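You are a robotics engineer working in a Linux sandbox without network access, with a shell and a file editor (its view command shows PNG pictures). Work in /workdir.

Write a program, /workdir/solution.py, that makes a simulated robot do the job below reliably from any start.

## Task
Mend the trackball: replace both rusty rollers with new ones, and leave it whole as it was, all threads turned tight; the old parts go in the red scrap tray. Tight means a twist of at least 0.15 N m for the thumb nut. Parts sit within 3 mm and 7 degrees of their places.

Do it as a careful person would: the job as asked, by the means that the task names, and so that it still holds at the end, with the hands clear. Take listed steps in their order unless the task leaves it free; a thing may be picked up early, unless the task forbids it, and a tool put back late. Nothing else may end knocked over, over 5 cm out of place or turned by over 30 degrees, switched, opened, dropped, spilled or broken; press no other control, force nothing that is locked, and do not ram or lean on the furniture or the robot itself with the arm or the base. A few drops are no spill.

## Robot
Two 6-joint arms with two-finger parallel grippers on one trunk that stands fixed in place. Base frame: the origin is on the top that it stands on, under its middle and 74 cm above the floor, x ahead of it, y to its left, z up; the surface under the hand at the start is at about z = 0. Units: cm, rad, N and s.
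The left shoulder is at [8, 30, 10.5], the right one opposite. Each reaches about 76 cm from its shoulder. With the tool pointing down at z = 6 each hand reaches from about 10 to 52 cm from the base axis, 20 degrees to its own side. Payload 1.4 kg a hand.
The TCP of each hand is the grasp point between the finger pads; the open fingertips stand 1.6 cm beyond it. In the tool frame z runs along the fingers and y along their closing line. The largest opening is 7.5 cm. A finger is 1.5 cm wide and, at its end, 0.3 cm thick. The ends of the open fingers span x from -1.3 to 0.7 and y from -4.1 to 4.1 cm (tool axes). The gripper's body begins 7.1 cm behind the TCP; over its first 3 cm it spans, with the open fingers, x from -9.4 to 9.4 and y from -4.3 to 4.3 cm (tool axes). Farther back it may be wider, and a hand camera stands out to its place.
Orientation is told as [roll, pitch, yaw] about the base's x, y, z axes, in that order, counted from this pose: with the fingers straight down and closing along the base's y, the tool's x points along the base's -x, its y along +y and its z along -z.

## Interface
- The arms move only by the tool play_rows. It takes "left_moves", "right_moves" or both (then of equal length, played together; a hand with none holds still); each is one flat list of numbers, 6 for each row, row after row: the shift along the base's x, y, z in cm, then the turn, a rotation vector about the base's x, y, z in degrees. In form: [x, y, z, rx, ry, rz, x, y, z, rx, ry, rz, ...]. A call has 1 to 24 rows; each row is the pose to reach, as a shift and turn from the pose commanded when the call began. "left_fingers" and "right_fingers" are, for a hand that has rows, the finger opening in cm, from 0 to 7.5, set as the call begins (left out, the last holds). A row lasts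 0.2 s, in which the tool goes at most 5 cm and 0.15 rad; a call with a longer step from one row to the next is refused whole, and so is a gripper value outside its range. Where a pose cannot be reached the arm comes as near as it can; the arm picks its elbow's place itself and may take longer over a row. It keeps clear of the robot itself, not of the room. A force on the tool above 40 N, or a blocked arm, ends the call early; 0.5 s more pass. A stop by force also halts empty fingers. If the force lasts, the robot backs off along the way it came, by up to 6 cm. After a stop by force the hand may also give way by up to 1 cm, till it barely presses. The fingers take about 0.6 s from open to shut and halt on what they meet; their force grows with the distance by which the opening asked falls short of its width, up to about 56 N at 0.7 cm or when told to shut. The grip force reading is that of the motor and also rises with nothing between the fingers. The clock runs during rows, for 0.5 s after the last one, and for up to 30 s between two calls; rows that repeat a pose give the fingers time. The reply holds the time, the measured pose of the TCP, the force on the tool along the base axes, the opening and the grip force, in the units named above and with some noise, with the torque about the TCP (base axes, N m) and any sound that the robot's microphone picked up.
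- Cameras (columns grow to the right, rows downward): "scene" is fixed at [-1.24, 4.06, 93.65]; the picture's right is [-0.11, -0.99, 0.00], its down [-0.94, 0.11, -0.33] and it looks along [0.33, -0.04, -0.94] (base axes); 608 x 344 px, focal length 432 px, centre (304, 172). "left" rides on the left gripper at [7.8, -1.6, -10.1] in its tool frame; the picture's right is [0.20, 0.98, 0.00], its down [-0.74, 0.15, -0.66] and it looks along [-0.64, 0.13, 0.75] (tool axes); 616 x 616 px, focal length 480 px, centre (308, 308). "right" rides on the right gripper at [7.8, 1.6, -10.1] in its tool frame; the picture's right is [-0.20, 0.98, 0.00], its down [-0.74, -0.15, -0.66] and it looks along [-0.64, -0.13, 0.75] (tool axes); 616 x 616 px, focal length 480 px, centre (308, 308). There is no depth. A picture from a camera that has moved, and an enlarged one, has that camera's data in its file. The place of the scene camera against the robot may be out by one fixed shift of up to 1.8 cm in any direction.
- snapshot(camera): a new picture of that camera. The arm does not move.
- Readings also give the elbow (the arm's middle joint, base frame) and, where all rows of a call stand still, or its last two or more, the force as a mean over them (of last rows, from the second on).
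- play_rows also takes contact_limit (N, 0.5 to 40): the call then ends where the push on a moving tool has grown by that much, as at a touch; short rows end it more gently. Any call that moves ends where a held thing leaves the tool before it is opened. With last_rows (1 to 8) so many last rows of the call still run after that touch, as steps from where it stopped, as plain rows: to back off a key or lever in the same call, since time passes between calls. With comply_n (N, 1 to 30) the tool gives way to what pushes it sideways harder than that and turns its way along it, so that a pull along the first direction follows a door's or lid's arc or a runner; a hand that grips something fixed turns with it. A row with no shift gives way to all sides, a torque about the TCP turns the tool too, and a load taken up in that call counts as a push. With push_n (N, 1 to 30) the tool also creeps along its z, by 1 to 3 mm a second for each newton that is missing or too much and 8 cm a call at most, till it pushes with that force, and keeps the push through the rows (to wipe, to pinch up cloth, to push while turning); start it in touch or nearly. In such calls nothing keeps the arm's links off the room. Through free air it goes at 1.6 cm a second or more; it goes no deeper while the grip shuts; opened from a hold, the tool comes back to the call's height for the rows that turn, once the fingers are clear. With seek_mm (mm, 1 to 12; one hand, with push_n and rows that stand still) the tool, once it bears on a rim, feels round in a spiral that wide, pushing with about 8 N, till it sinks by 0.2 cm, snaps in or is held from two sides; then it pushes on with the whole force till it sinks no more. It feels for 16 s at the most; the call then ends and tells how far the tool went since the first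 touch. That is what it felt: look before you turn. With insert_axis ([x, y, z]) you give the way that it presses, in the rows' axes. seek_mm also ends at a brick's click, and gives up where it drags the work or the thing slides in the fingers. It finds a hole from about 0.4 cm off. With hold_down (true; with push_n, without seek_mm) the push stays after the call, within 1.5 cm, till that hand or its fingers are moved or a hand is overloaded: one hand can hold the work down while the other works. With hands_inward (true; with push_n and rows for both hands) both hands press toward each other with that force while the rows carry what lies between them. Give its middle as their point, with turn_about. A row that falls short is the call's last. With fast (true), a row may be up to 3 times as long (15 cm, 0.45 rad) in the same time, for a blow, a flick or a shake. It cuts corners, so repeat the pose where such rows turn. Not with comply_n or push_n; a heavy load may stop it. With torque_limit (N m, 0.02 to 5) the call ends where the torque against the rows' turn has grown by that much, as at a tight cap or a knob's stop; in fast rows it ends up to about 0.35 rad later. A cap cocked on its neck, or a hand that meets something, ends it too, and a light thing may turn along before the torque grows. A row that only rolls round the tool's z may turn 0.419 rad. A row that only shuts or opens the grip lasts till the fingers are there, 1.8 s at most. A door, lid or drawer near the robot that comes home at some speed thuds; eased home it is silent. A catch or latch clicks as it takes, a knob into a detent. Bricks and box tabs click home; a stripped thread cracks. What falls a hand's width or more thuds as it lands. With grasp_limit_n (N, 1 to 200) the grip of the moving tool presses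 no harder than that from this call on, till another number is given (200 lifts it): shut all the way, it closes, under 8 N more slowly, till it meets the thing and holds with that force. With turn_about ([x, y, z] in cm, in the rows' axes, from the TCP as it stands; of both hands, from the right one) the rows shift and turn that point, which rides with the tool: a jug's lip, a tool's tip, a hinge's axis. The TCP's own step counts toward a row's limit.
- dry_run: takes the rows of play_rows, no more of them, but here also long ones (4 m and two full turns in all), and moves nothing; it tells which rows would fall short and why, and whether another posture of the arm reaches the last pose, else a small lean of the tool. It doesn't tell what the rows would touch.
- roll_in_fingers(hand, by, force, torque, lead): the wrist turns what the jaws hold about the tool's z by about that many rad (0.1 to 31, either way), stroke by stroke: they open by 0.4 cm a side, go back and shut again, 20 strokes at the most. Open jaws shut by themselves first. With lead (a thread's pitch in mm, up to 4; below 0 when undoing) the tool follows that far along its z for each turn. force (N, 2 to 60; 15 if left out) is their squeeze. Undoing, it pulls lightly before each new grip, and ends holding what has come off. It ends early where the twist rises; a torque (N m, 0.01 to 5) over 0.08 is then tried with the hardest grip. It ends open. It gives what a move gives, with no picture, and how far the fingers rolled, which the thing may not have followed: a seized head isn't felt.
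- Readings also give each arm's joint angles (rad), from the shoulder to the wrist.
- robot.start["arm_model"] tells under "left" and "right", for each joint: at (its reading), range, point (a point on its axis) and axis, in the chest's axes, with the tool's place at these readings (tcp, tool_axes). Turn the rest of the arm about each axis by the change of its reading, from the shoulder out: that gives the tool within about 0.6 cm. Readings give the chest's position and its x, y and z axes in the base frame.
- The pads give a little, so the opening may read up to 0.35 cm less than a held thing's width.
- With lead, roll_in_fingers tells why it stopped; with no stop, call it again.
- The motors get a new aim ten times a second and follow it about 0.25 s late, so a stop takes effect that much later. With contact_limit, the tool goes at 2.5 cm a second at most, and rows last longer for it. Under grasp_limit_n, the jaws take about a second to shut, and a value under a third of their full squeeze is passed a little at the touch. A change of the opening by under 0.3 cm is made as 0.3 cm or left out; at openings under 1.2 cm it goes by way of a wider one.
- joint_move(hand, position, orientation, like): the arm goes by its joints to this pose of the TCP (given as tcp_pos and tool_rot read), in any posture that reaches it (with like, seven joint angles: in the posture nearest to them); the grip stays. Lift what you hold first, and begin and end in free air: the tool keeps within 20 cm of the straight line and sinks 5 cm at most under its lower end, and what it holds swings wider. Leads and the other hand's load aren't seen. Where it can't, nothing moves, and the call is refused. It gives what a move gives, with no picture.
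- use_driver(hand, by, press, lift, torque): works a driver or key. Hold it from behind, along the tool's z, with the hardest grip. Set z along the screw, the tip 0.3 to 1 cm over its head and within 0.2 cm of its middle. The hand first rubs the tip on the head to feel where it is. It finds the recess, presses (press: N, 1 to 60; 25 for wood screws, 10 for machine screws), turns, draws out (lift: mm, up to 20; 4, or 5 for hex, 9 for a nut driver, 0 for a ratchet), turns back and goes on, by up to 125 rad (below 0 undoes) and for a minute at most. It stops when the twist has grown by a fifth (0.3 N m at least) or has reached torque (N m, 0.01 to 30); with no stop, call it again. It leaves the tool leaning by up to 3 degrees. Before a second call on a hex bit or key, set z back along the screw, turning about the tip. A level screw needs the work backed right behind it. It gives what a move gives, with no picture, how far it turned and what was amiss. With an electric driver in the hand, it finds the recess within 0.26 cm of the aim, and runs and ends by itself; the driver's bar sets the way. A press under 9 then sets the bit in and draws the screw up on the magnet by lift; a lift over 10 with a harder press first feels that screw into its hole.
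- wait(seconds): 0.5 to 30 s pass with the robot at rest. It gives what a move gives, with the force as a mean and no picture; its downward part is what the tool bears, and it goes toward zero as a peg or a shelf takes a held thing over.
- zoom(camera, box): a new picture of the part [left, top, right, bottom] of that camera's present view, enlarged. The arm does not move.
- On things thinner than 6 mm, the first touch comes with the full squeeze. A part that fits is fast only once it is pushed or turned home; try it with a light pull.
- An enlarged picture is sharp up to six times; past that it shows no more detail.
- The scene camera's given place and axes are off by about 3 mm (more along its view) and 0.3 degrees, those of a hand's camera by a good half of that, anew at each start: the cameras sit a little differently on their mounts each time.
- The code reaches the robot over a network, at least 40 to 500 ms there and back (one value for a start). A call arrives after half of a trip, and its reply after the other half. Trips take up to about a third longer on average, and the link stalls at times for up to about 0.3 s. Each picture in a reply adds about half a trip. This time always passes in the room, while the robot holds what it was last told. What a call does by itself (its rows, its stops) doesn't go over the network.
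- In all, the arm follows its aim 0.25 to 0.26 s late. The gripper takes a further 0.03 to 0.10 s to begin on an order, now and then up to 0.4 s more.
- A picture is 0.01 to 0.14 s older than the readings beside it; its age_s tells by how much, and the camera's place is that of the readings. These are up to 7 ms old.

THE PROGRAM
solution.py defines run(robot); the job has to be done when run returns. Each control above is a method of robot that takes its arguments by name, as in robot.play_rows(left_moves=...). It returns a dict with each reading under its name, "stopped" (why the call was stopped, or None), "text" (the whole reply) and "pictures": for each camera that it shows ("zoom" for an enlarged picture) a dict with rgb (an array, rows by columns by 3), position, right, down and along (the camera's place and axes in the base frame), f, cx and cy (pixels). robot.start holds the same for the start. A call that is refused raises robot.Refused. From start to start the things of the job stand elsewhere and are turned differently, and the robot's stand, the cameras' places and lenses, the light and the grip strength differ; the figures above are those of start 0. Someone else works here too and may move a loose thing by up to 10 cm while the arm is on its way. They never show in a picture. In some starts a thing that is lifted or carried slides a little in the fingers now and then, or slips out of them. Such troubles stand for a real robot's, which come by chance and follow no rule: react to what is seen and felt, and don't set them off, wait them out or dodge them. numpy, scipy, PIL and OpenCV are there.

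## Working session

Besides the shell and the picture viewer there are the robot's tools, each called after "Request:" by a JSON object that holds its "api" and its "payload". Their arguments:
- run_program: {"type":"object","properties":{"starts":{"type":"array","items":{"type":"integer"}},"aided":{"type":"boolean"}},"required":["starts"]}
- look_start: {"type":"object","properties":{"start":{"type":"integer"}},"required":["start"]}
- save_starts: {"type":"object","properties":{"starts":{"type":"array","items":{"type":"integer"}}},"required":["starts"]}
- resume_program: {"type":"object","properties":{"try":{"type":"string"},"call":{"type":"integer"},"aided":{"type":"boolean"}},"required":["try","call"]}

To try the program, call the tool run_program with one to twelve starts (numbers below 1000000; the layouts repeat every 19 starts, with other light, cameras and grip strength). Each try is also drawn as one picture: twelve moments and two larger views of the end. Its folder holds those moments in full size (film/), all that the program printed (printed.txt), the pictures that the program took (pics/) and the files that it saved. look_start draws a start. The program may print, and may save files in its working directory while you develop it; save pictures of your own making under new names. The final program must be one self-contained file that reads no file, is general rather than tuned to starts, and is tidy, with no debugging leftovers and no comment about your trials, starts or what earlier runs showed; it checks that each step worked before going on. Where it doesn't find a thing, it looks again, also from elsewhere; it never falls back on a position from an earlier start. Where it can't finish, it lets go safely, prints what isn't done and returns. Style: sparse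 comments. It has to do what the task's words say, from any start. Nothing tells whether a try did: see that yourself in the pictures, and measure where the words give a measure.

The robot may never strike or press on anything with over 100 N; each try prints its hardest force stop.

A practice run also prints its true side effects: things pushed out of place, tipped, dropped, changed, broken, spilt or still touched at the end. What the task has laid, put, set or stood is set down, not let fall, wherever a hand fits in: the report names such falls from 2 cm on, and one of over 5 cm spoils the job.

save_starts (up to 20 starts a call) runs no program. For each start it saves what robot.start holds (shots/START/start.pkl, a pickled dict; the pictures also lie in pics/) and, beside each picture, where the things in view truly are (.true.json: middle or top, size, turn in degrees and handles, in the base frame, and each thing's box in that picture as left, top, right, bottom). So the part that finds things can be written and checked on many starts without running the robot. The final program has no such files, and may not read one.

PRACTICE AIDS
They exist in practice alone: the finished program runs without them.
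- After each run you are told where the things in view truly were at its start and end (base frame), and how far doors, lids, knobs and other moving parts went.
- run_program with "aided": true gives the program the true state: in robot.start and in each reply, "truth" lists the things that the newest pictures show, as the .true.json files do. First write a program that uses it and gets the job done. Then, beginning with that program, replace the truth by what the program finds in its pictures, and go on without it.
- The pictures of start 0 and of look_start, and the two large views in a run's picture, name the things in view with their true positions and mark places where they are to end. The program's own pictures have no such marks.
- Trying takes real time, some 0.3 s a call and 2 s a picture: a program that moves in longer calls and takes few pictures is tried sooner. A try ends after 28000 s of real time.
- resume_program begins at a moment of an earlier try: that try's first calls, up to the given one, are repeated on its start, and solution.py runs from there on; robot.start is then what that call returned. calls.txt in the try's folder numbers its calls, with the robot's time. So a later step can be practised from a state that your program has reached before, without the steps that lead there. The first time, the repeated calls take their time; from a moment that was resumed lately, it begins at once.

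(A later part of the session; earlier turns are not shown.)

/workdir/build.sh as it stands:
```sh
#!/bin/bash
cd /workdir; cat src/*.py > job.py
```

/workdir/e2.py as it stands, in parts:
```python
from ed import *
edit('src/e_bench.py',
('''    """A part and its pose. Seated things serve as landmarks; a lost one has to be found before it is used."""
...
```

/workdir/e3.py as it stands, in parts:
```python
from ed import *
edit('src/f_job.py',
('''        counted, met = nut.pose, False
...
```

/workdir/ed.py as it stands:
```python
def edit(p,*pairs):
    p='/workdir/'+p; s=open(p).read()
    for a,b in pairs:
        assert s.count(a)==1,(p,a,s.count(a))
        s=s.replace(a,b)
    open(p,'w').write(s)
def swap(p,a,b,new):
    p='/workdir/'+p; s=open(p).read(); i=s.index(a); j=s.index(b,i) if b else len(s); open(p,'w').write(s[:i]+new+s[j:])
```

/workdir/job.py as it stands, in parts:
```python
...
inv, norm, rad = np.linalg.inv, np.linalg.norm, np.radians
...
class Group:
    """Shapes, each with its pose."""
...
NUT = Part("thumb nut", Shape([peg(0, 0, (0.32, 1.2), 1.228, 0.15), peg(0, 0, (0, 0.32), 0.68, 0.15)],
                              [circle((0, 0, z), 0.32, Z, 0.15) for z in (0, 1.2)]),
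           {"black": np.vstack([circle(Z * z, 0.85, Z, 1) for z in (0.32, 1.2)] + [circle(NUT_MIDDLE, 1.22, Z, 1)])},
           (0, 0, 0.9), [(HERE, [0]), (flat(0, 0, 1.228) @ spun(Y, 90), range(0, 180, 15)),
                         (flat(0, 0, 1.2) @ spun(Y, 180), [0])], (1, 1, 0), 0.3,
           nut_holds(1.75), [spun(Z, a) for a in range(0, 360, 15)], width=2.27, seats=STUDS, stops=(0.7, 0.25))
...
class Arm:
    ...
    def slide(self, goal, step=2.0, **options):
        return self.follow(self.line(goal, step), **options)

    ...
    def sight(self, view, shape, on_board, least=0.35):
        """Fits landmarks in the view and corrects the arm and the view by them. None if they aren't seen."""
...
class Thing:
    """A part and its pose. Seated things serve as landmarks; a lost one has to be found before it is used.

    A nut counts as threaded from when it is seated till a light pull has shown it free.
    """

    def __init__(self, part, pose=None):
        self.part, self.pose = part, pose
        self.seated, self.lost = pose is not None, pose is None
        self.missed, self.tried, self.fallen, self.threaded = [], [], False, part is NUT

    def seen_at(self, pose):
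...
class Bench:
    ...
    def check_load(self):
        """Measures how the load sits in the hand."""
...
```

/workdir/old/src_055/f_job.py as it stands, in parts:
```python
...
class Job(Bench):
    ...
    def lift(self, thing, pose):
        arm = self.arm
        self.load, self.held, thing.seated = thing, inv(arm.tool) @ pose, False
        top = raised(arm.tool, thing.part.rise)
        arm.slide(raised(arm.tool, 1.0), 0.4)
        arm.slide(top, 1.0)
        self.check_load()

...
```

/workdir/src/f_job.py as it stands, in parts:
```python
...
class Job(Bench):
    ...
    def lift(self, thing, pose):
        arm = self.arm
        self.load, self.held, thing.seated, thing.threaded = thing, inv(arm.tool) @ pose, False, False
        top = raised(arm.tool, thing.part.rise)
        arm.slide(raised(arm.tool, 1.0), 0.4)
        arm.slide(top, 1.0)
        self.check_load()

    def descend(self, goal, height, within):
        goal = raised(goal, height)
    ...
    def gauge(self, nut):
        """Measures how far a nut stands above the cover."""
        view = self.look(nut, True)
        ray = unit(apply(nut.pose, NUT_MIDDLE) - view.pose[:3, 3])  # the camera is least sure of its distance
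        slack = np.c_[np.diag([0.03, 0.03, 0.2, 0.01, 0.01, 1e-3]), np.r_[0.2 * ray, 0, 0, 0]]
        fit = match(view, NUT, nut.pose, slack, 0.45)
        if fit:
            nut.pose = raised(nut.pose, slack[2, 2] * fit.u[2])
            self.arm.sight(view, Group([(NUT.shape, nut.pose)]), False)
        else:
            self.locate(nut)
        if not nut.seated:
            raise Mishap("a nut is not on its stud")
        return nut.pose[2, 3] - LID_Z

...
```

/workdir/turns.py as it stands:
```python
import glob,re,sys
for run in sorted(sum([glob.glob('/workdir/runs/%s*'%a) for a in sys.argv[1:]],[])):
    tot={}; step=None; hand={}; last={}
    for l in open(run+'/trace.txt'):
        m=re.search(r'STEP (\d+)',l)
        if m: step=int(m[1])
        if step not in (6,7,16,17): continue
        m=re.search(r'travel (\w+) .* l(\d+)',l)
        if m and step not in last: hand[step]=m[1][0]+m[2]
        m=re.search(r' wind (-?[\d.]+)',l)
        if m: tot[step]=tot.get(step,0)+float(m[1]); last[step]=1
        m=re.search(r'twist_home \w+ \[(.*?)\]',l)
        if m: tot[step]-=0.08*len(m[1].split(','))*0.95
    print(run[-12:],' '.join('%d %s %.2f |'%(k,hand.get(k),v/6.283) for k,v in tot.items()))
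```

Request:
{"api": "run_program", "payload": {"starts": [307,300,136,302], "aided": false}}

```text
start 307: the program ran to its end; ended at 1232 s after 945 calls; force stops 0; side effects: none; picture: runs/057_start307/film.png
truly, at the start (base frame, cm): new roller middle [23.8, 1.6, 2.4], turned 78.0 degrees; new roller middle [25.5, -26.7, 2.4], turned -58.0 degrees; ball middle [36.3, 2.6, 4.9], turned -90.0 degrees; trackball cover middle [36.3, 2.6, 5.7], turned -90.0 degrees; thumb nut middle [31.3, 7.6, 6.9], turned -90.0 degrees; thumb nut middle [41.3, -2.4, 6.9], turned -90.0 degrees; red scrap tray top [44.8, -20.4, 1.8], turned 90.0 degrees; scrap tray middle [44.8, -20.4, 2.7], turned -90.0 degrees; monitor plug middle [35.1, 50.3, 0.6], turned -90.0 degrees; monitor plug middle [35.1, 54.5, 0.6], turned -90.0 degrees; trackball base middle [36.3, 2.6, 4.2], turned -90.0 degrees; trackball project board middle [36.3, 2.6, 1.6], turned -90.0 degrees; patch lead middle [25.5, 52.5, 0.3]; phono plug middle [34.8, 57.3, 0.6], turned -90.0 degrees; trackball leaflet middle [62.4, 3.5, 13.3], turned -91.0 degrees; phono plug middle [34.8, 61.5, 0.6], turned -90.0 degrees
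truly, at the end (base frame, cm): new roller middle [35.7, 5.9, 3.6], turned 179.0 degrees; ball middle [36.3, 2.6, 4.9], turned -41.0 degrees; trackball cover middle [36.3, 2.6, 5.7], turned -91.0 degrees; thumb nut middle [31.4, 7.7, 6.9], turned 60.0 degrees; thumb nut middle [41.2, -2.5, 6.9], turned -66.0 degrees; rusty roller middle [44.5, -23.3, 2.9], turned 179.0 degrees; rusty roller middle [45.0, -17.8, 2.9], turned -179.0 degrees; red scrap tray top [44.8, -20.4, 1.8], turned 90.0 degrees; patch lead middle [25.5, 52.5, 0.3]; monitor plug middle [35.1, 50.3, 0.6], turned -90.0 degrees; monitor plug middle [35.1, 54.5, 0.6], turned -90.0 degrees; patch lead middle [25.5, 59.4, 0.3]; phono plug middle [34.8, 57.3, 0.6], turned -90.0 degrees; scrap tray middle [44.8, -20.4, 2.7], turned -90.0 degrees; phono plug middle [34.8, 61.5, 0.6], turned -90.0 degrees; trackball base middle [36.3, 2.6, 4.2], turned -91.0 degrees
#57 Mishap: a thumb nut is not where it was
#249 Mishap: a cover is not properly in the hand
#516 Mishap: a cover is not properly in the hand
#689 Mishap: a thumb nut is not where it was
#768 Mishap: a thumb nut is not properly in the hand
end step 19 calls 945 sim 1232 wall 2019 cpu 153

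start 300: the program ran to its end; ended at 1213 s after 907 calls; force stops 0; side effects: none; picture: runs/057_start300/film.png
truly, at the start (base frame, cm): new roller middle [32.9, 18.6, 2.4], turned -33.0 degrees; new roller middle [11.6, 8.2, 1.1], turned -146.0 degrees; ball middle [31.3, 7.6, 4.9], turned -90.0 degrees; trackball cover middle [31.3, 7.6, 5.7], turned -90.0 degrees; thumb nut middle [26.3, 12.6, 6.9], turned -90.0 degrees; thumb nut middle [36.3, 2.6, 6.9], turned -90.0 degrees; red scrap tray top [39.8, -15.4, 1.8], turned 90.0 degrees; scrap tray middle [39.8, -15.4, 2.7], turned -90.0 degrees; trackball base middle [31.3, 7.6, 4.2], turned -90.0 degrees; trackball project board middle [31.3, 7.6, 1.6], turned -90.0 degrees; trackball leaflet middle [56.9, 8.9, 13.3], turned -90.0 degrees; monitor plug middle [30.1, 55.3, 0.6], turned -90.0 degrees
truly, at the end (base frame, cm): new roller middle [30.6, 10.9, 3.6], turned 180.0 degrees; new roller middle [34.6, 6.9, 3.6], turned -90.0 degrees; ball middle [31.3, 7.6, 4.9], turned -89.0 degrees; trackball cover middle [31.3, 7.6, 5.7], turned -90.0 degrees; thumb nut middle [26.3, 12.6, 6.9], turned 56.0 degrees; thumb nut middle [36.3, 2.5, 6.9], turned -78.0 degrees; rusty roller middle [39.7, -18.5, 2.9], turned 179.0 degrees; rusty roller middle [39.8, -12.6, 2.9], turned 179.0 degrees; red scrap tray top [39.8, -15.4, 1.8], turned 90.0 degrees; monitor plug middle [30.1, 55.3, 0.6], turned -90.0 degrees; scrap tray middle [39.8, -15.4, 2.7], turned -90.0 degrees; trackball base middle [31.3, 7.6, 4.2], turned -90.0 degrees; trackball project board middle [31.3, 7.6, 1.6], turned -90.0 degrees; trackball leaflet middle [56.9, 8.9, 13.3], turned -90.0 degrees
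#51 Mishap: a thumb nut is not where it was
#209 Mishap: a cover is not properly in the hand
#498 Mishap: a cover is not properly in the hand
#520 Mishap: the arm was stopped on its way
#678 Mishap: a thumb nut is not where it was
#759 Mishap: a thumb nut is not properly in the hand
end step 19 calls 907 sim 1213 wall 2004 cpu 178

start 136: the program ran to its end; ended at 1458 s after 978 calls; force stops 0; side effects: none; picture: runs/057_start136/film.png
truly, at the start (base frame, cm): new roller middle [23.8, 1.6, 2.4], turned 78.0 degrees; new roller middle [25.5, -26.7, 2.4], turned -58.0 degrees; ball middle [36.3, 2.6, 4.9], turned -90.0 degrees; trackball cover middle [36.3, 2.6, 5.7], turned -90.0 degrees; thumb nut middle [31.3, 7.6, 6.9], turned -90.0 degrees; thumb nut middle [41.3, -2.4, 6.9], turned -90.0 degrees; red scrap tray top [44.8, -20.4, 1.8], turned 90.0 degrees; scrap tray middle [44.8, -20.4, 2.7], turned -90.0 degrees; monitor plug middle [35.1, 50.3, 0.6], turned -90.0 degrees; monitor plug middle [35.1, 54.5, 0.6], turned -90.0 degrees; trackball base middle [36.3, 2.6, 4.2], turned -90.0 degrees; trackball project board middle [36.3, 2.6, 1.6], turned -90.0 degrees; patch lead middle [25.5, 52.5, 0.3]; phono plug middle [34.8, 57.3, 0.6], turned -90.0 degrees; trackball leaflet middle [62.4, 3.5, 13.3], turned -91.0 degrees; phono plug middle [34.8, 61.5, 0.6], turned -90.0 degrees
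truly, at the end (base frame, cm): ball middle [36.3, 2.6, 4.9], turned -90.0 degrees; trackball cover middle [36.3, 2.7, 5.7], turned -90.0 degrees; thumb nut middle [31.3, 7.7, 6.9], turned 68.0 degrees; thumb nut middle [41.2, -2.4, 6.9], turned -6.0 degrees; rusty roller middle [44.6, -23.3, 2.8], turned 179.0 degrees; rusty roller middle [44.8, -17.4, 2.9], turned 179.0 degrees; red scrap tray top [44.8, -20.4, 1.8], turned 90.0 degrees; patch lead middle [25.5, 52.5, 0.3]; patch lead middle [25.5, 59.4, 0.3]; scrap tray middle [44.8, -20.4, 2.7], turned -90.0 degrees; phono plug middle [34.8, 61.5, 0.6], turned -90.0 degrees; trackball base middle [36.3, 2.6, 4.2], turned -91.0 degrees; trackball project board middle [36.3, 2.6, 1.6], turned -90.0 degrees
#55 Mishap: a thumb nut is not where it was
#257 Mishap: a cover is not properly in the hand
#526 Mishap: a cover is not properly in the hand
#695 Mishap: a thumb nut is not where it was
#764 Mishap: a thumb nut is not properly in the hand
#806 Mishap: a nut can't be turned as it is held
end step 19 calls 978 sim 1458 wall 2227 cpu 155

start 302: the program ran to its end; ended at 1230 s after 874 calls; force stops 0; side effects: none; picture: runs/057_start302/film.png
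truly, at the start (base frame, cm): new roller middle [24.7, 2.1, 2.4], turned 42.0 degrees; new roller middle [40.7, -1.6, 2.4], turned 180.0 degrees; ball middle [36.3, 7.6, 4.9], turned -90.0 degrees; trackball cover middle [36.3, 7.6, 5.7], turned -90.0 degrees; thumb nut middle [31.3, 12.6, 6.9], turned -90.0 degrees; thumb nut middle [41.3, 2.6, 6.9], turned -90.0 degrees; red scrap tray top [44.8, -15.4, 1.8], turned 90.0 degrees; scrap tray middle [44.8, -15.4, 2.7], turned -90.0 degrees; trackball base middle [36.3, 7.6, 4.2], turned -90.0 degrees; trackball project board middle [36.3, 7.6, 1.6], turned -90.0 degrees; monitor plug middle [35.1, 55.3, 0.6], turned -90.0 degrees; trackball leaflet middle [61.3, 7.6, 13.3], turned -90.0 degrees; monitor plug middle [35.1, 59.5, 0.6], turned -90.0 degrees; patch lead middle [25.5, 57.5, 0.3]; phono plug middle [34.8, 62.3, 0.6], turned -90.0 degrees; phono plug middle [34.8, 66.5, 0.6], turned -90.0 degrees
truly, at the end (base frame, cm): new roller middle [39.6, 6.9, 3.6], turned -90.0 degrees; ball middle [36.3, 7.6, 4.9], turned -43.0 degrees; trackball cover middle [36.3, 7.6, 5.7], turned -90.0 degrees; thumb nut middle [31.3, 12.6, 6.9], turned 40.0 degrees; thumb nut middle [41.3, 2.6, 6.9], turned 27.0 degrees; rusty roller middle [44.8, -17.9, 2.9], turned 178.0 degrees; rusty roller middle [45.1, -13.2, 2.9], turned -177.0 degrees; red scrap tray top [44.8, -15.4, 1.8], turned 90.0 degrees; patch lead middle [25.5, 57.5, 0.3]; monitor plug middle [35.1, 59.5, 0.6], turned -90.0 degrees; phono plug middle [34.8, 62.3, 0.6], turned -90.0 degrees; patch lead middle [25.5, 64.4, 0.3]; scrap tray middle [44.8, -15.4, 2.7], turned -90.0 degrees; phono plug middle [34.8, 66.5, 0.6], turned -90.0 degrees; trackball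 base middle [36.3, 7.6, 4.2], turned -90.0 degrees; trackball project board middle [36.3, 7.6, 1.6], turned -90.0 degrees
#55 Mishap: a thumb nut is not where it was
#216 Mishap: a cover is not properly in the hand
#317 Mishap: a rusty roller is not properly in the hand
#497 Mishap: a cover is not properly in the hand
#661 Mishap: a thumb nut is not where it was
#733 Mishap: a thumb nut is not properly in the hand
end step 19 calls 874 sim 1230 wall 2038 cpu 163
```

```bash
cd /workdir; awk '/^#76[0-9]|^#7[7-9][0-9]|^#8[0-4][0-9]/' runs/057_start136/trace.txt | grep -v "settle" | cut -c1-175 | head -50; for s in 307 300 302; do echo "== $s"; grep -A14 "thumb nut is not properly" runs/057_start$s/trace.txt | grep -v settle | cut -c1-150; done; python turns.py 057; grep -h gauge runs/057_start307/trace.txt | head -14 | cut -c1-150
```

```text
#760 DROP at (5.13 -5.27 8.96 y112 l9)
#764   load thumb nut None [0.00 0.00 0.00 0.0 0.0 0.0] (4.76 -5.10 8.35 y112) w0.00 case 0.64/482[0.00 0.01 0.17 0.2 -0.2 0.0] ar 0.63/218[-0.01 0.03 -0.05 -0.0 0.1 0.0]
#764 MISHAP Mishap: a thumb nut is not properly in the hand
#764 RECOVER {'keep': True}
#765   load thumb nut None [0.00 0.00 0.00 0.0 0.0 0.0] (4.77 -5.10 8.35 y112) w0.00 case 0.63/483[0.02 -0.00 0.01 0.0 0.0 0.0] ar 0.63/218[-0.01 0.00 -0.01 -0.0 0.0 0.0]
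#766    grip (1.2,) (4.96 -5.32 10.20 y112 l9) F[3.4, 2.5, 2.3] T[-0.03, 0.0, -0.02] w1.20 g0
#768   travel right (2.58 -6.96 12.81 y38 l10) 3.6s
#769    grip (7.5,) (2.54 -6.93 12.92 y38 l10) F[-3.0, -2.0, -1.4] T[0.0, -0.02, -0.04] w7.50 g0
#770   peer (array([ 4.77, -5.1 ]), 0) case 0.65/348[-0.13 0.17 0.08 0.2 0.0 0.2] ar 0.75/70[-0.01 0.00 0.03 -0.1 -0.2 0.0]
#770   spot thumb nut ('0.78/1.00', '(4.99 -4.21 6.52 y-1)') 2.7s
#771   travel right (3.67 -11.78 9.90 y38 l4) 5.5s
#772   locate thumb nut None None (4.99 -4.21 6.52 y-1)  case 0.65/170[-0.03 0.06 0.19 0.2 -0.2 0.1] ar 0.71/59[0.01 0.00 0.01 -0.0 -0.1 0.0]
#773   travel right (-1.89 -9.85 9.81 y95 l4) 4.7s
#774   locate thumb nut None None (4.99 -4.21 6.52 y-1)  case 0.64/440[0.07 -0.08 0.05 0.0 -0.1 -0.1] ar 0.68/70[-0.00 -0.00 0.01 -0.0 -0.0 -0.0]
#776   travel right (3.18 -11.76 9.96 y-19 l4) 8.5s
#777   locate thumb nut 0.73/0.91 [-0.07 -0.02 0.10 -0.0 0.6 -0.3] (4.93 -4.23 6.62 y-1)  case 0.61/106[-0.01 0.18 0.09 0.2 -0.1 0.2] ar 0.68/169[-0.03 -0.01 0.08 -0.0 -0.1 0.
#778   travel right (-11.67 -36.16 15.21 y1 l1) 5.7s
#779   travel left (5.04 -3.82 12.83 y77 l10) 5.2s
#780   locate thumb nut 0.82/1.00 [-0.02 -0.04 0.07 -0.8 -0.2 0.1] (4.91 -4.27 6.69 y-1)  case 0.73/415[0.07 0.14 0.08 -0.0 -0.1 0.2] ar 0.70/163[-0.01 -0.01 0.00 0.0 -0.1 -0.
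#790   locate thumb nut 0.78/1.00 [0.00 -0.01 0.02 -0.2 0.4 -0.2] (4.91 -4.28 6.72 y-1)  case 0.72/381[-0.07 -0.10 0.06 -0.1 0.0 -0.0] ar 0.63/118[-0.00 -0.00 -0.00 0.1 -0.0 -
#794   locate thumb nut 0.78/1.00 [0.00 -0.01 0.00 -0.0 -0.2 0.1] (4.92 -4.29 6.72 y-1)  case 0.69/342[-0.00 -0.02 0.03 -0.0 -0.0 0.0] ar 0.58/74[0.00 0.00 -0.01 0.1 -0.0 -0.0
#803    grip (0, 30) (5.11 -3.65 8.64 y77 l10) F[8.6, -4.3, 2.9] T[0.08, 0.03, 0.03] w2.18 g19
#806   load thumb nut None [-0.10 -0.11 0.06 -0.1 -10.9 0.2] (5.09 -4.11 9.28 y77) w2.17 case 0.72/409[0.07 0.05 0.10 -0.1 -0.1 0.1] ar 0.58/93[-0.00 -0.00 0.00 0.0 -0.0 -0.0]
#806 MISHAP Mishap: a nut can't be turned as it is held
#806 RECOVER {'keep': True}
#807   load thumb nut None [-0.01 -0.00 0.01 0.0 -0.3 0.0] (5.10 -4.11 9.29 y77) w2.17 case 0.72/434[0.00 0.01 -0.00 -0.0 0.0 0.0] ar 0.63/94[0.00 -0.00 0.02 0.0 -0.1 0.0]
#809   travel left (-1.84 -11.87 6.16 y18 l5) 5.6s
#810   load thumb nut None [-0.01 0.00 0.00 0.0 -0.2 0.0] (-1.80 -11.95 3.90 y17) w2.17 case 0.63/146[0.08 -0.07 -0.04 -0.1 -0.1 0.0] ar 0.67/155[0.05 0.09 -0.10 0.1 0.0 0.2]
#812    grip (3.62,) (-2.07 -11.72 3.25 y19 l4) F[-1.2, 0.7, -0.7] T[-0.03, -0.05, -0.06] w3.58 g0
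#814   locate thumb nut 0.74/1.00 [-0.02 0.12 0.08 -1.2 0.4 0.0] (-1.98 -11.85 1.42 y-0)  case 0.61/153[-0.00 -0.04 -0.04 -0.0 -0.0 -0.1] ar 0.66/140[-0.04 -0.02 0.01 0.0 -0.0
#815   travel left (-11.61 37.77 15.45 y-0 l2) 6.7s
#816   travel right (-1.85 -12.06 7.67 y45 l12) 3.4s
#817   locate thumb nut 0.77/1.00 [-0.05 -0.02 0.02 -0.0 1.0 -0.0] (-2.00 -11.86 1.40 y-0)  case 0.64/266[0.12 0.00 0.03 0.0 -0.2 0.0] ar 0.67/188[-0.06 -0.09 0.07 -0.0 0.0 -0
#821   locate thumb nut 0.76/1.00 [-0.03 -0.05 -0.01 -0.3 1.3 -0.0] (-2.00 -11.89 1.39 y-0)  case 0.60/179[-0.02 -0.04 0.03 -0.0 -0.0 0.1] ar 0.70/142[0.02 0.06 -0.05 0.1 -0.0
#823   locate thumb nut 0.72/1.00 [0.01 0.00 -0.03 -0.4 0.8 -0.0] (-2.00 -11.89 1.37 y-0)  case 0.65/80[-0.02 0.03 0.03 0.0 -0.0 0.1] ar 0.70/131[0.01 0.03 -0.02 0.0 -0.0 -0.0
#828    grip (0, 30) (-2.09 -12.07 3.18 y45 l12) F[1.2, 2.0, 0.4] T[-0.05, 0.06, 0.01] w2.33 g28
#831   load thumb nut None [-0.03 -0.03 -0.03 -0.3 0.2 0.1] (-2.07 -11.88 3.90 y45) w2.33 case 0.59/226[-0.02 -0.06 0.03 -0.0 -0.0 0.1] ar 0.69/162[0.02 0.05 -0.04 0.0 -0.0 -0
#832   travel right (5.18 -5.32 11.19 y117 l12) 4.6s
#833   load thumb nut None [-0.01 -0.01 0.01 -0.0 -0.0 0.0] (5.05 -5.15 9.58 y117) w2.33 case 0.61/406[0.04 -0.01 0.14 0.1 -0.2 -0.1] ar 0.65/378[0.00 -0.03 0.05 -0.1 -0.1 -0.
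#842   load thumb nut None [-0.00 -0.01 0.01 0.0 -0.0 -0.0] (4.91 -4.94 7.46 y118) w2.33 case 0.59/350[-0.05 0.09 0.05 0.1 -0.0 0.1] ar 0.65/246[0.01 -0.01 0.02 -0.1 -0.1 -0.0
== 307
#768 MISHAP Mishap: a thumb nut is not properly in the hand
#768 RECOVER {'keep': True}
#769   load thumb nut None [0.00 0.00 0.00 0.0 0.0 0.0] (4.68 -5.26 8.48 y123) w0.00 case 0.56/449[0.00 -0.01 0.00 -0.0 -0.0 -0.0] ar 0.66/248[0.00 0.
#770    grip (1.2,) (4.90 -5.41 10.23 y123 l10) F[1.1, 1.3, 1.6] T[-0.04, 0.02, 0.0] w1.20 g0
#772   travel right (2.36 -7.22 12.80 y38 l10) 3.8s
#773    grip (7.5,) (2.36 -7.20 12.78 y38 l10) F[-1.7, -0.2, -0.7] T[0.0, 0.0, -0.03] w7.50 g0
#774   peer (array([ 4.68, -5.26]), 0) case 0.63/334[-0.13 0.10 0.09 0.1 0.1 0.0] ar 0.67/61[-0.01 0.01 0.03 -0.1 -0.2 0.0]
#774   spot thumb nut ('0.77/1.00', '(5.01 -5.06 6.73 y0)') 2.2s
#775   travel right (3.43 -12.79 9.93 y38 l4) 4.6s
#776   locate thumb nut 0.81/0.31 [0.07 -0.04 -0.01 -0.5 0.7 0.0] (5.00 -5.00 6.72 y0) seated case -
#777   travel right (-1.86 -10.56 9.73 y94 l4) 4.3s
#778   locate thumb nut None None (5.00 -5.00 6.72 y0) seated case 0.66/380[0.02 -0.08 0.05 0.0 -0.0 -0.2] ar 0.61/57[0.00 -0.01 0.02 -0.0 -0.1 0.0]
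#779   travel right (4.96 -4.85 9.70 y-20 l6) 5.4s
#780   locate thumb nut 0.78/1.00 [0.00 -0.12 -0.05 1.0 0.9 0.0] (5.00 -5.00 6.67 y0) seated case 0.73/102[-0.02 0.06 0.03 0.1 -0.1 0.4]
#781   travel right (4.90 -5.33 10.74 y37 l9) 5.5s
== 300
#759 MISHAP Mishap: a thumb nut is not properly in the hand
#759 RECOVER {'keep': True}
#760   load thumb nut None [0.00 0.00 0.00 0.0 0.0 0.0] (4.57 -4.84 8.66 y67) w0.00 case 0.60/479[-0.01 0.01 -0.01 0.0 0.0 -0.0] ar 0.66/65[0.00 -0.01
#761    grip (1.2,) (4.57 -5.08 10.42 y69 l1) F[0.8, 0.3, -0.7] T[0.0, 0.0, -0.04] w1.20 g0
#763   travel left (2.38 -2.84 13.05 y-42 l4) 4.4s
#764    grip (7.5,) (2.41 -2.80 13.07 y-42 l4) F[-0.5, -0.1, -0.8] T[0.02, -0.01, -0.03] w7.49 g0
#765   peer (array([ 4.57, -4.84]), 0) case 0.64/261[-0.12 0.05 -0.10 0.3 0.3 -0.2] ar 0.72/56[0.00 0.00 -0.00 -0.0 -0.1 0.1]
#765   spot thumb nut ('0.76/1.00', '(5.03 -5.03 6.75 y0)') 2.5s
#766   travel left (7.20 -7.12 10.28 y-42 l6) 5.1s
#767   locate thumb nut 0.77/1.00 [0.06 -0.12 0.10 0.4 0.9 0.0] (5.00 -5.00 6.85 y0) seated case 0.75/101[-0.05 0.10 -0.05 0.2 0.2 0.0]
#768   travel left (4.70 -4.97 10.74 y-43 l1) 4.1s
#769   gauge 0.551 -> 0.493 case 0.78/102[0.02 0.02 0.00 -0.0 0.0 0.2]
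#773   gauge 0.493 -> 0.527 case 0.71/103[-0.00 0.01 0.00 -0.0 -0.0 0.0]
== 302
#733 MISHAP Mishap: a thumb nut is not properly in the hand
#733 RECOVER {'keep': True}
#734   load thumb nut None [0.00 0.00 0.00 0.0 0.0 0.0] (5.09 -4.78 8.65 y43) w0.00 case 0.54/350[0.01 0.02 0.00 -0.0 -0.0 0.1] ar 0.75/126[-0.01 -0.0
#735    grip (1.2,) (4.80 -5.05 10.29 y45 l11) F[4.8, -3.1, 1.3] T[0.03, 0.02, -0.01] w1.20 g0
#737   travel left (2.74 -2.80 12.81 y-36 l8) 3.7s
#738    grip (7.5,) (2.84 -2.73 12.80 y-36 l8) F[2.1, -2.4, 2.0] T[0.03, -0.03, -0.06] w7.49 g0
#739   peer (array([ 5.09, -4.78]), 0) case 0.61/242[-0.10 -0.03 -0.03 0.1 0.2 -0.0] ar -
#739   spot thumb nut ('0.73/1.00', '(5.01 -5.04 6.73 y-0)') 2.5s
#740   travel left (7.42 -6.64 10.10 y-37 l14) 5.0s
#741   locate thumb nut 0.76/1.00 [-0.09 -0.14 0.09 0.8 0.5 0.0] (5.00 -5.00 6.81 y0) seated case 0.73/102[0.08 0.16 0.01 0.1 -0.0 0.1]
#742   travel left (5.08 -5.03 11.05 y-37 l8) 4.1s
#743   gauge 0.514 -> 0.436 case 0.75/103[0.03 0.03 0.00 -0.0 0.0 0.2]
#749   gauge 0.436 -> 0.575 case 0.67/92[0.01 -0.00 -0.00 0.0 0.0 0.0]
057_start136 6 r9 5.78 | 7 l0 6.03 | 16 l0 -5.70 | 17 r12 -5.67 |
057_start300 6 l1 6.03 | 7 l0 6.04 | 16 l1 -5.72 | 17 l1 -5.04 |
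057_start302 6 l7 6.02 | 7 l1 6.03 | 16 l1 -5.69 | 17 l8 -5.01 |
057_start307 6 r9 5.86 | 7 l0 6.03 | 16 l0 -5.76 | 17 r9 -4.88 |
#36   gauge 0.000 -> -0.005 case 0.73/103[-0.01 -0.00 0.00 -0.0 -0.0 -0.0]
#41   gauge -0.005 -> 0.010 case 0.51/103[-0.00 0.02 0.01 0.0 0.0 0.1]
#47   gauge 0.057 -> 0.048 case 0.59/103[-0.00 0.01 0.01 0.0 0.0 0.0]
#53   gauge 0.096 -> 0.100 case 0.59/103[-0.00 0.01 0.01 0.0 0.0 0.0]
#57   gauge 0.147 -> None case 0.59/103[-0.00 0.01 0.01 0.0 0.0 0.0]
#70   gauge 0.000 -> 0.120 case 0.74/103[-0.01 -0.00 0.00 0.0 -0.0 -0.0]
#74   gauge 0.120 -> 0.161 case 0.54/103[0.01 0.03 0.00 0.0 0.0 0.2]
#79   gauge 0.206 -> 0.193 case 0.57/103[-0.01 0.00 0.00 0.0 0.0 -0.0]
#85   gauge 0.237 -> 0.230 case 0.55/102[-0.01 0.01 0.00 0.0 0.0 0.0]
#91   gauge 0.275 -> 0.288 case 0.52/103[-0.01 0.02 0.01 0.0 0.0 0.1]
#95   gauge 0.332 -> 0.322 case 0.55/103[-0.01 0.00 0.00 0.0 0.0 -0.0]
#101   gauge 0.366 -> 0.362 case 0.56/103[-0.01 0.00 0.00 0.0 0.0 -0.0]
#107   gauge 0.407 -> 0.407 case 0.54/103[-0.01 0.01 0.00 0.0 0.0 -0.0]
#113   gauge 0.451 -> 0.454 case 0.53/103[-0.03 0.03 0.02 0.0 -0.0 0.0]
```

```bash
cd /workdir; cat > e4.py <<'E'
from ed import *
edit('src/f_job.py',
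('''            self.arm.sight(view, Group([(NUT.shape, nut.pose)]), False)
''',''),
('''        self.load, self.held, thing.seated, thing.threaded = thing, inv(arm.tool) @ pose, False, False
''','''        self.load, self.held, thing.seated = thing, inv(arm.tool) @ pose, False
'''),
('''        arm.slide(top, 1.0)
        self.check_load()
''','''        arm.slide(top, 1.0)
        self.check_load()
        thing.threaded = False
'''))
edit('src/e_bench.py',('''till a light pull has shown it free.''','''till it has been pulled free and seen in the hand.'''))
E
python e4.py && ./build.sh && cp job.py solution.py && cp -r src old/src_058 && python -c "import solution" && awk 'length>120' solution.py | wc -l; diff runs/055_start300/solution.py solution.py; md5sum solution.py
```

```text
0
259c259
< BOARD_Z, FLOOR_Z, LID_Z, HALF, TRAY_FLOOR = 1.4, 2.0, 6.3, 6.4, 0.3
---
> BOARD_Z, FLOOR_Z, RIM_Z, LID_Z, HALF, TRAY_FLOOR = 1.4, 2.0, 4.0, 6.3, 6.4, 0.3
264c264
< THREAD, LEAD = 0.56, 0.1 / (2 * np.pi)
---
> THREAD, LEAD, NUT_MIDDLE = 0.56, 0.1 / (2 * np.pi), 0.76 * Z
282c282
< BASE = Shape(walls(HALF, HALF, (BOARD_Z, 4), 0.4)
---
> BASE = Shape(walls(HALF, HALF, (BOARD_Z, RIM_Z), 0.4)
284c284
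<              [rectangle(h, h, z, 0.35) for h, z in ((HALF, 4), (6, 4), (6, FLOOR_Z), (HALF, BOARD_Z))])
---
>              [rectangle(h, h, z, 0.35) for h, z in ((HALF, RIM_Z), (6, RIM_Z), (6, FLOOR_Z), (HALF, BOARD_Z))])
389c389
<            {"black": np.vstack([circle(Z * z, 0.85, Z, 1) for z in (0.32, 1.2)] + [circle(0.76 * Z, 1.22, Z, 1)])},
---
>            {"black": np.vstack([circle(Z * z, 0.85, Z, 1) for z in (0.32, 1.2)] + [circle(NUT_MIDDLE, 1.22, Z, 1)])},
394,395c394,395
< OVERTURNED = flat(0, 0, 1.52) @ spun(Y, 180)
< TIPPING_HOLDS = [(cost, grip_at((0, 0, 0.76), pitch, 0, (x, 0, TIP - depth))) for pitch in range(0, 360, 10)
---
> OVERTURNED = frame(2 * NUT_MIDDLE) @ spun(Y, 180)
> TIPPING_HOLDS = [(cost, grip_at(NUT_MIDDLE, pitch, 0, (x, 0, TIP - depth))) for pitch in range(0, 360, 10)
403c403
< COVER = Part("cover", Shape([box((-HALF, HALF), (-HALF, HALF), (4, LID_Z), 0.35)]
---
> COVER = Part("cover", Shape([box((-HALF, HALF), (-HALF, HALF), (RIM_Z, LID_Z), 0.35)]
407c407
<              [(flat(0, 0, -4), range(-90, 90, 10))], (1, 1, 1), 0.8,
---
>              [(flat(0, 0, -RIM_Z), range(-90, 90, 10))], (1, 1, 1), 0.8,
1042c1042,1045
<     """A part and its pose. Seated things serve as landmarks; a lost one has to be found before it is used."""
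---
>     """A part and its pose. Seated things serve as landmarks; a lost one has to be found before it is used.
> 
>     A nut counts as threaded from when it is seated till it has been pulled free and seen in the hand.
>     """
1047c1050
<         self.missed, self.tried, self.fallen = [], [], False
---
>         self.missed, self.tried, self.fallen, self.threaded = [], [], False, part is NUT
1051d1053
<         self.fallen = self.part is NUT and pose[2, 2] < 0.8
1054c1056,1057
<                 seat = raised(seat, np.clip(pose[2, 3] - LID_Z, 0, THREAD))
---
>                 foot = apply(pose, NUT_MIDDLE) - NUT_MIDDLE
>                 seat = raised(seat, np.clip(foot[2] - LID_Z, 0, THREAD))
1056,1057c1059,1062
<             if shift < (0.7 if seat is BALL_REST else 0.25) and angle < 0.08:  # the ring has play against the case
<                 self.pose, self.seated = seat, True
---
>             sits = shift < (0.7 if seat is BALL_REST else 0.25) and angle < 0.08  # the ring has play against the case
>             if sits or self.threaded and norm(foot - seat[:3, 3]) < 0.75:
>                 self.pose, self.seated, self.threaded = seat, True, self.part is NUT
>         self.fallen = self.part is NUT and self.pose[2, 2] < 0.8
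1099c1104
<         z = np.where(np.abs(P[:, :2]).max(1) < HALF, FLOOR_Z, ground(P))
---
>         z = np.where(np.abs(P[:, :2]).max(1) < HALF, RIM_Z if but is self.cover else FLOOR_Z, ground(P))
1454c1459
<             pose = spun(Y, tilt) @ flat(0, 0, -0.76)
---
>             pose = spun(Y, tilt) @ frame(-NUT_MIDDLE)
1495a1501,1502
>         if thing.threaded and thing.seated:
>             raise Mishap("a nut is still on its stud")
1508a1516
>         thing.threaded = False
1658c1666,1668
<         fit = match(view, NUT, nut.pose, np.array([0.03, 0.03, 0.2, 0.01, 0.01, 1e-3]), 0.45)
---
>         ray = unit(apply(nut.pose, NUT_MIDDLE) - view.pose[:3, 3])  # the camera is least sure of its distance
>         slack = np.c_[np.diag([0.03, 0.03, 0.2, 0.01, 0.01, 1e-3]), np.r_[0.2 * ray, 0, 0, 0]]
>         fit = match(view, NUT, nut.pose, slack, 0.45)
1660c1670
<             nut.pose = raised(nut.pose, fit.pose[2, 3] - nut.pose[2, 3])
---
>             nut.pose = raised(nut.pose, slack[2, 2] * fit.u[2])
1730a1741,1742
>         if np.abs(nut.pose[:2, 3]).max() < HALF + 1:
>             raise Mishap("a nut is still on the trackball")
1743c1755
<             nut.pose, nut.seated, self.load = top @ flat(*offset, -0.4), True, None
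---
>             nut.pose, nut.seated, nut.threaded, self.load = top @ flat(*offset, -0.4), True, True, None
1767c1779
<         counted, met = nut.pose, False
---
>         counted, met, tight = nut.pose, False, False
1781,1787c1793,1799
<             if met and again and start - arm.yaw_at(nut.pose) < 0.5:
<                 arm.grip(NUT.opening)
<                 arm.slide(raised(arm.tool, 2.5), 0.8)
<                 if self.gauge(nut) > 0.25:
<                     raise Mishap("a nut jams above the cover")
<                 return
<         raise Mishap("a nut does not run down its thread")
---
>             tight = met and again and start - arm.yaw_at(nut.pose) < 0.5
>             if tight:
>                 break
>         arm.grip(NUT.opening)
>         arm.slide(raised(arm.tool, 2.5), 0.8)
>         if self.gauge(nut) > THREAD / 2 or not tight:
>             raise Mishap("a nut is not tight on the cover")
1789a1802
>         """Starts and tightens a nut. One found high on its stud may only be perched there, so it is started anew."""
1790a1804,1805
>         if nut.seated and nut.pose[2, 3] - LID_Z > THREAD / 2:
>             self.unscrew(nut)
ffec8e2fa50658d7a8f1b8d6a30ca83a  solution.py
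```

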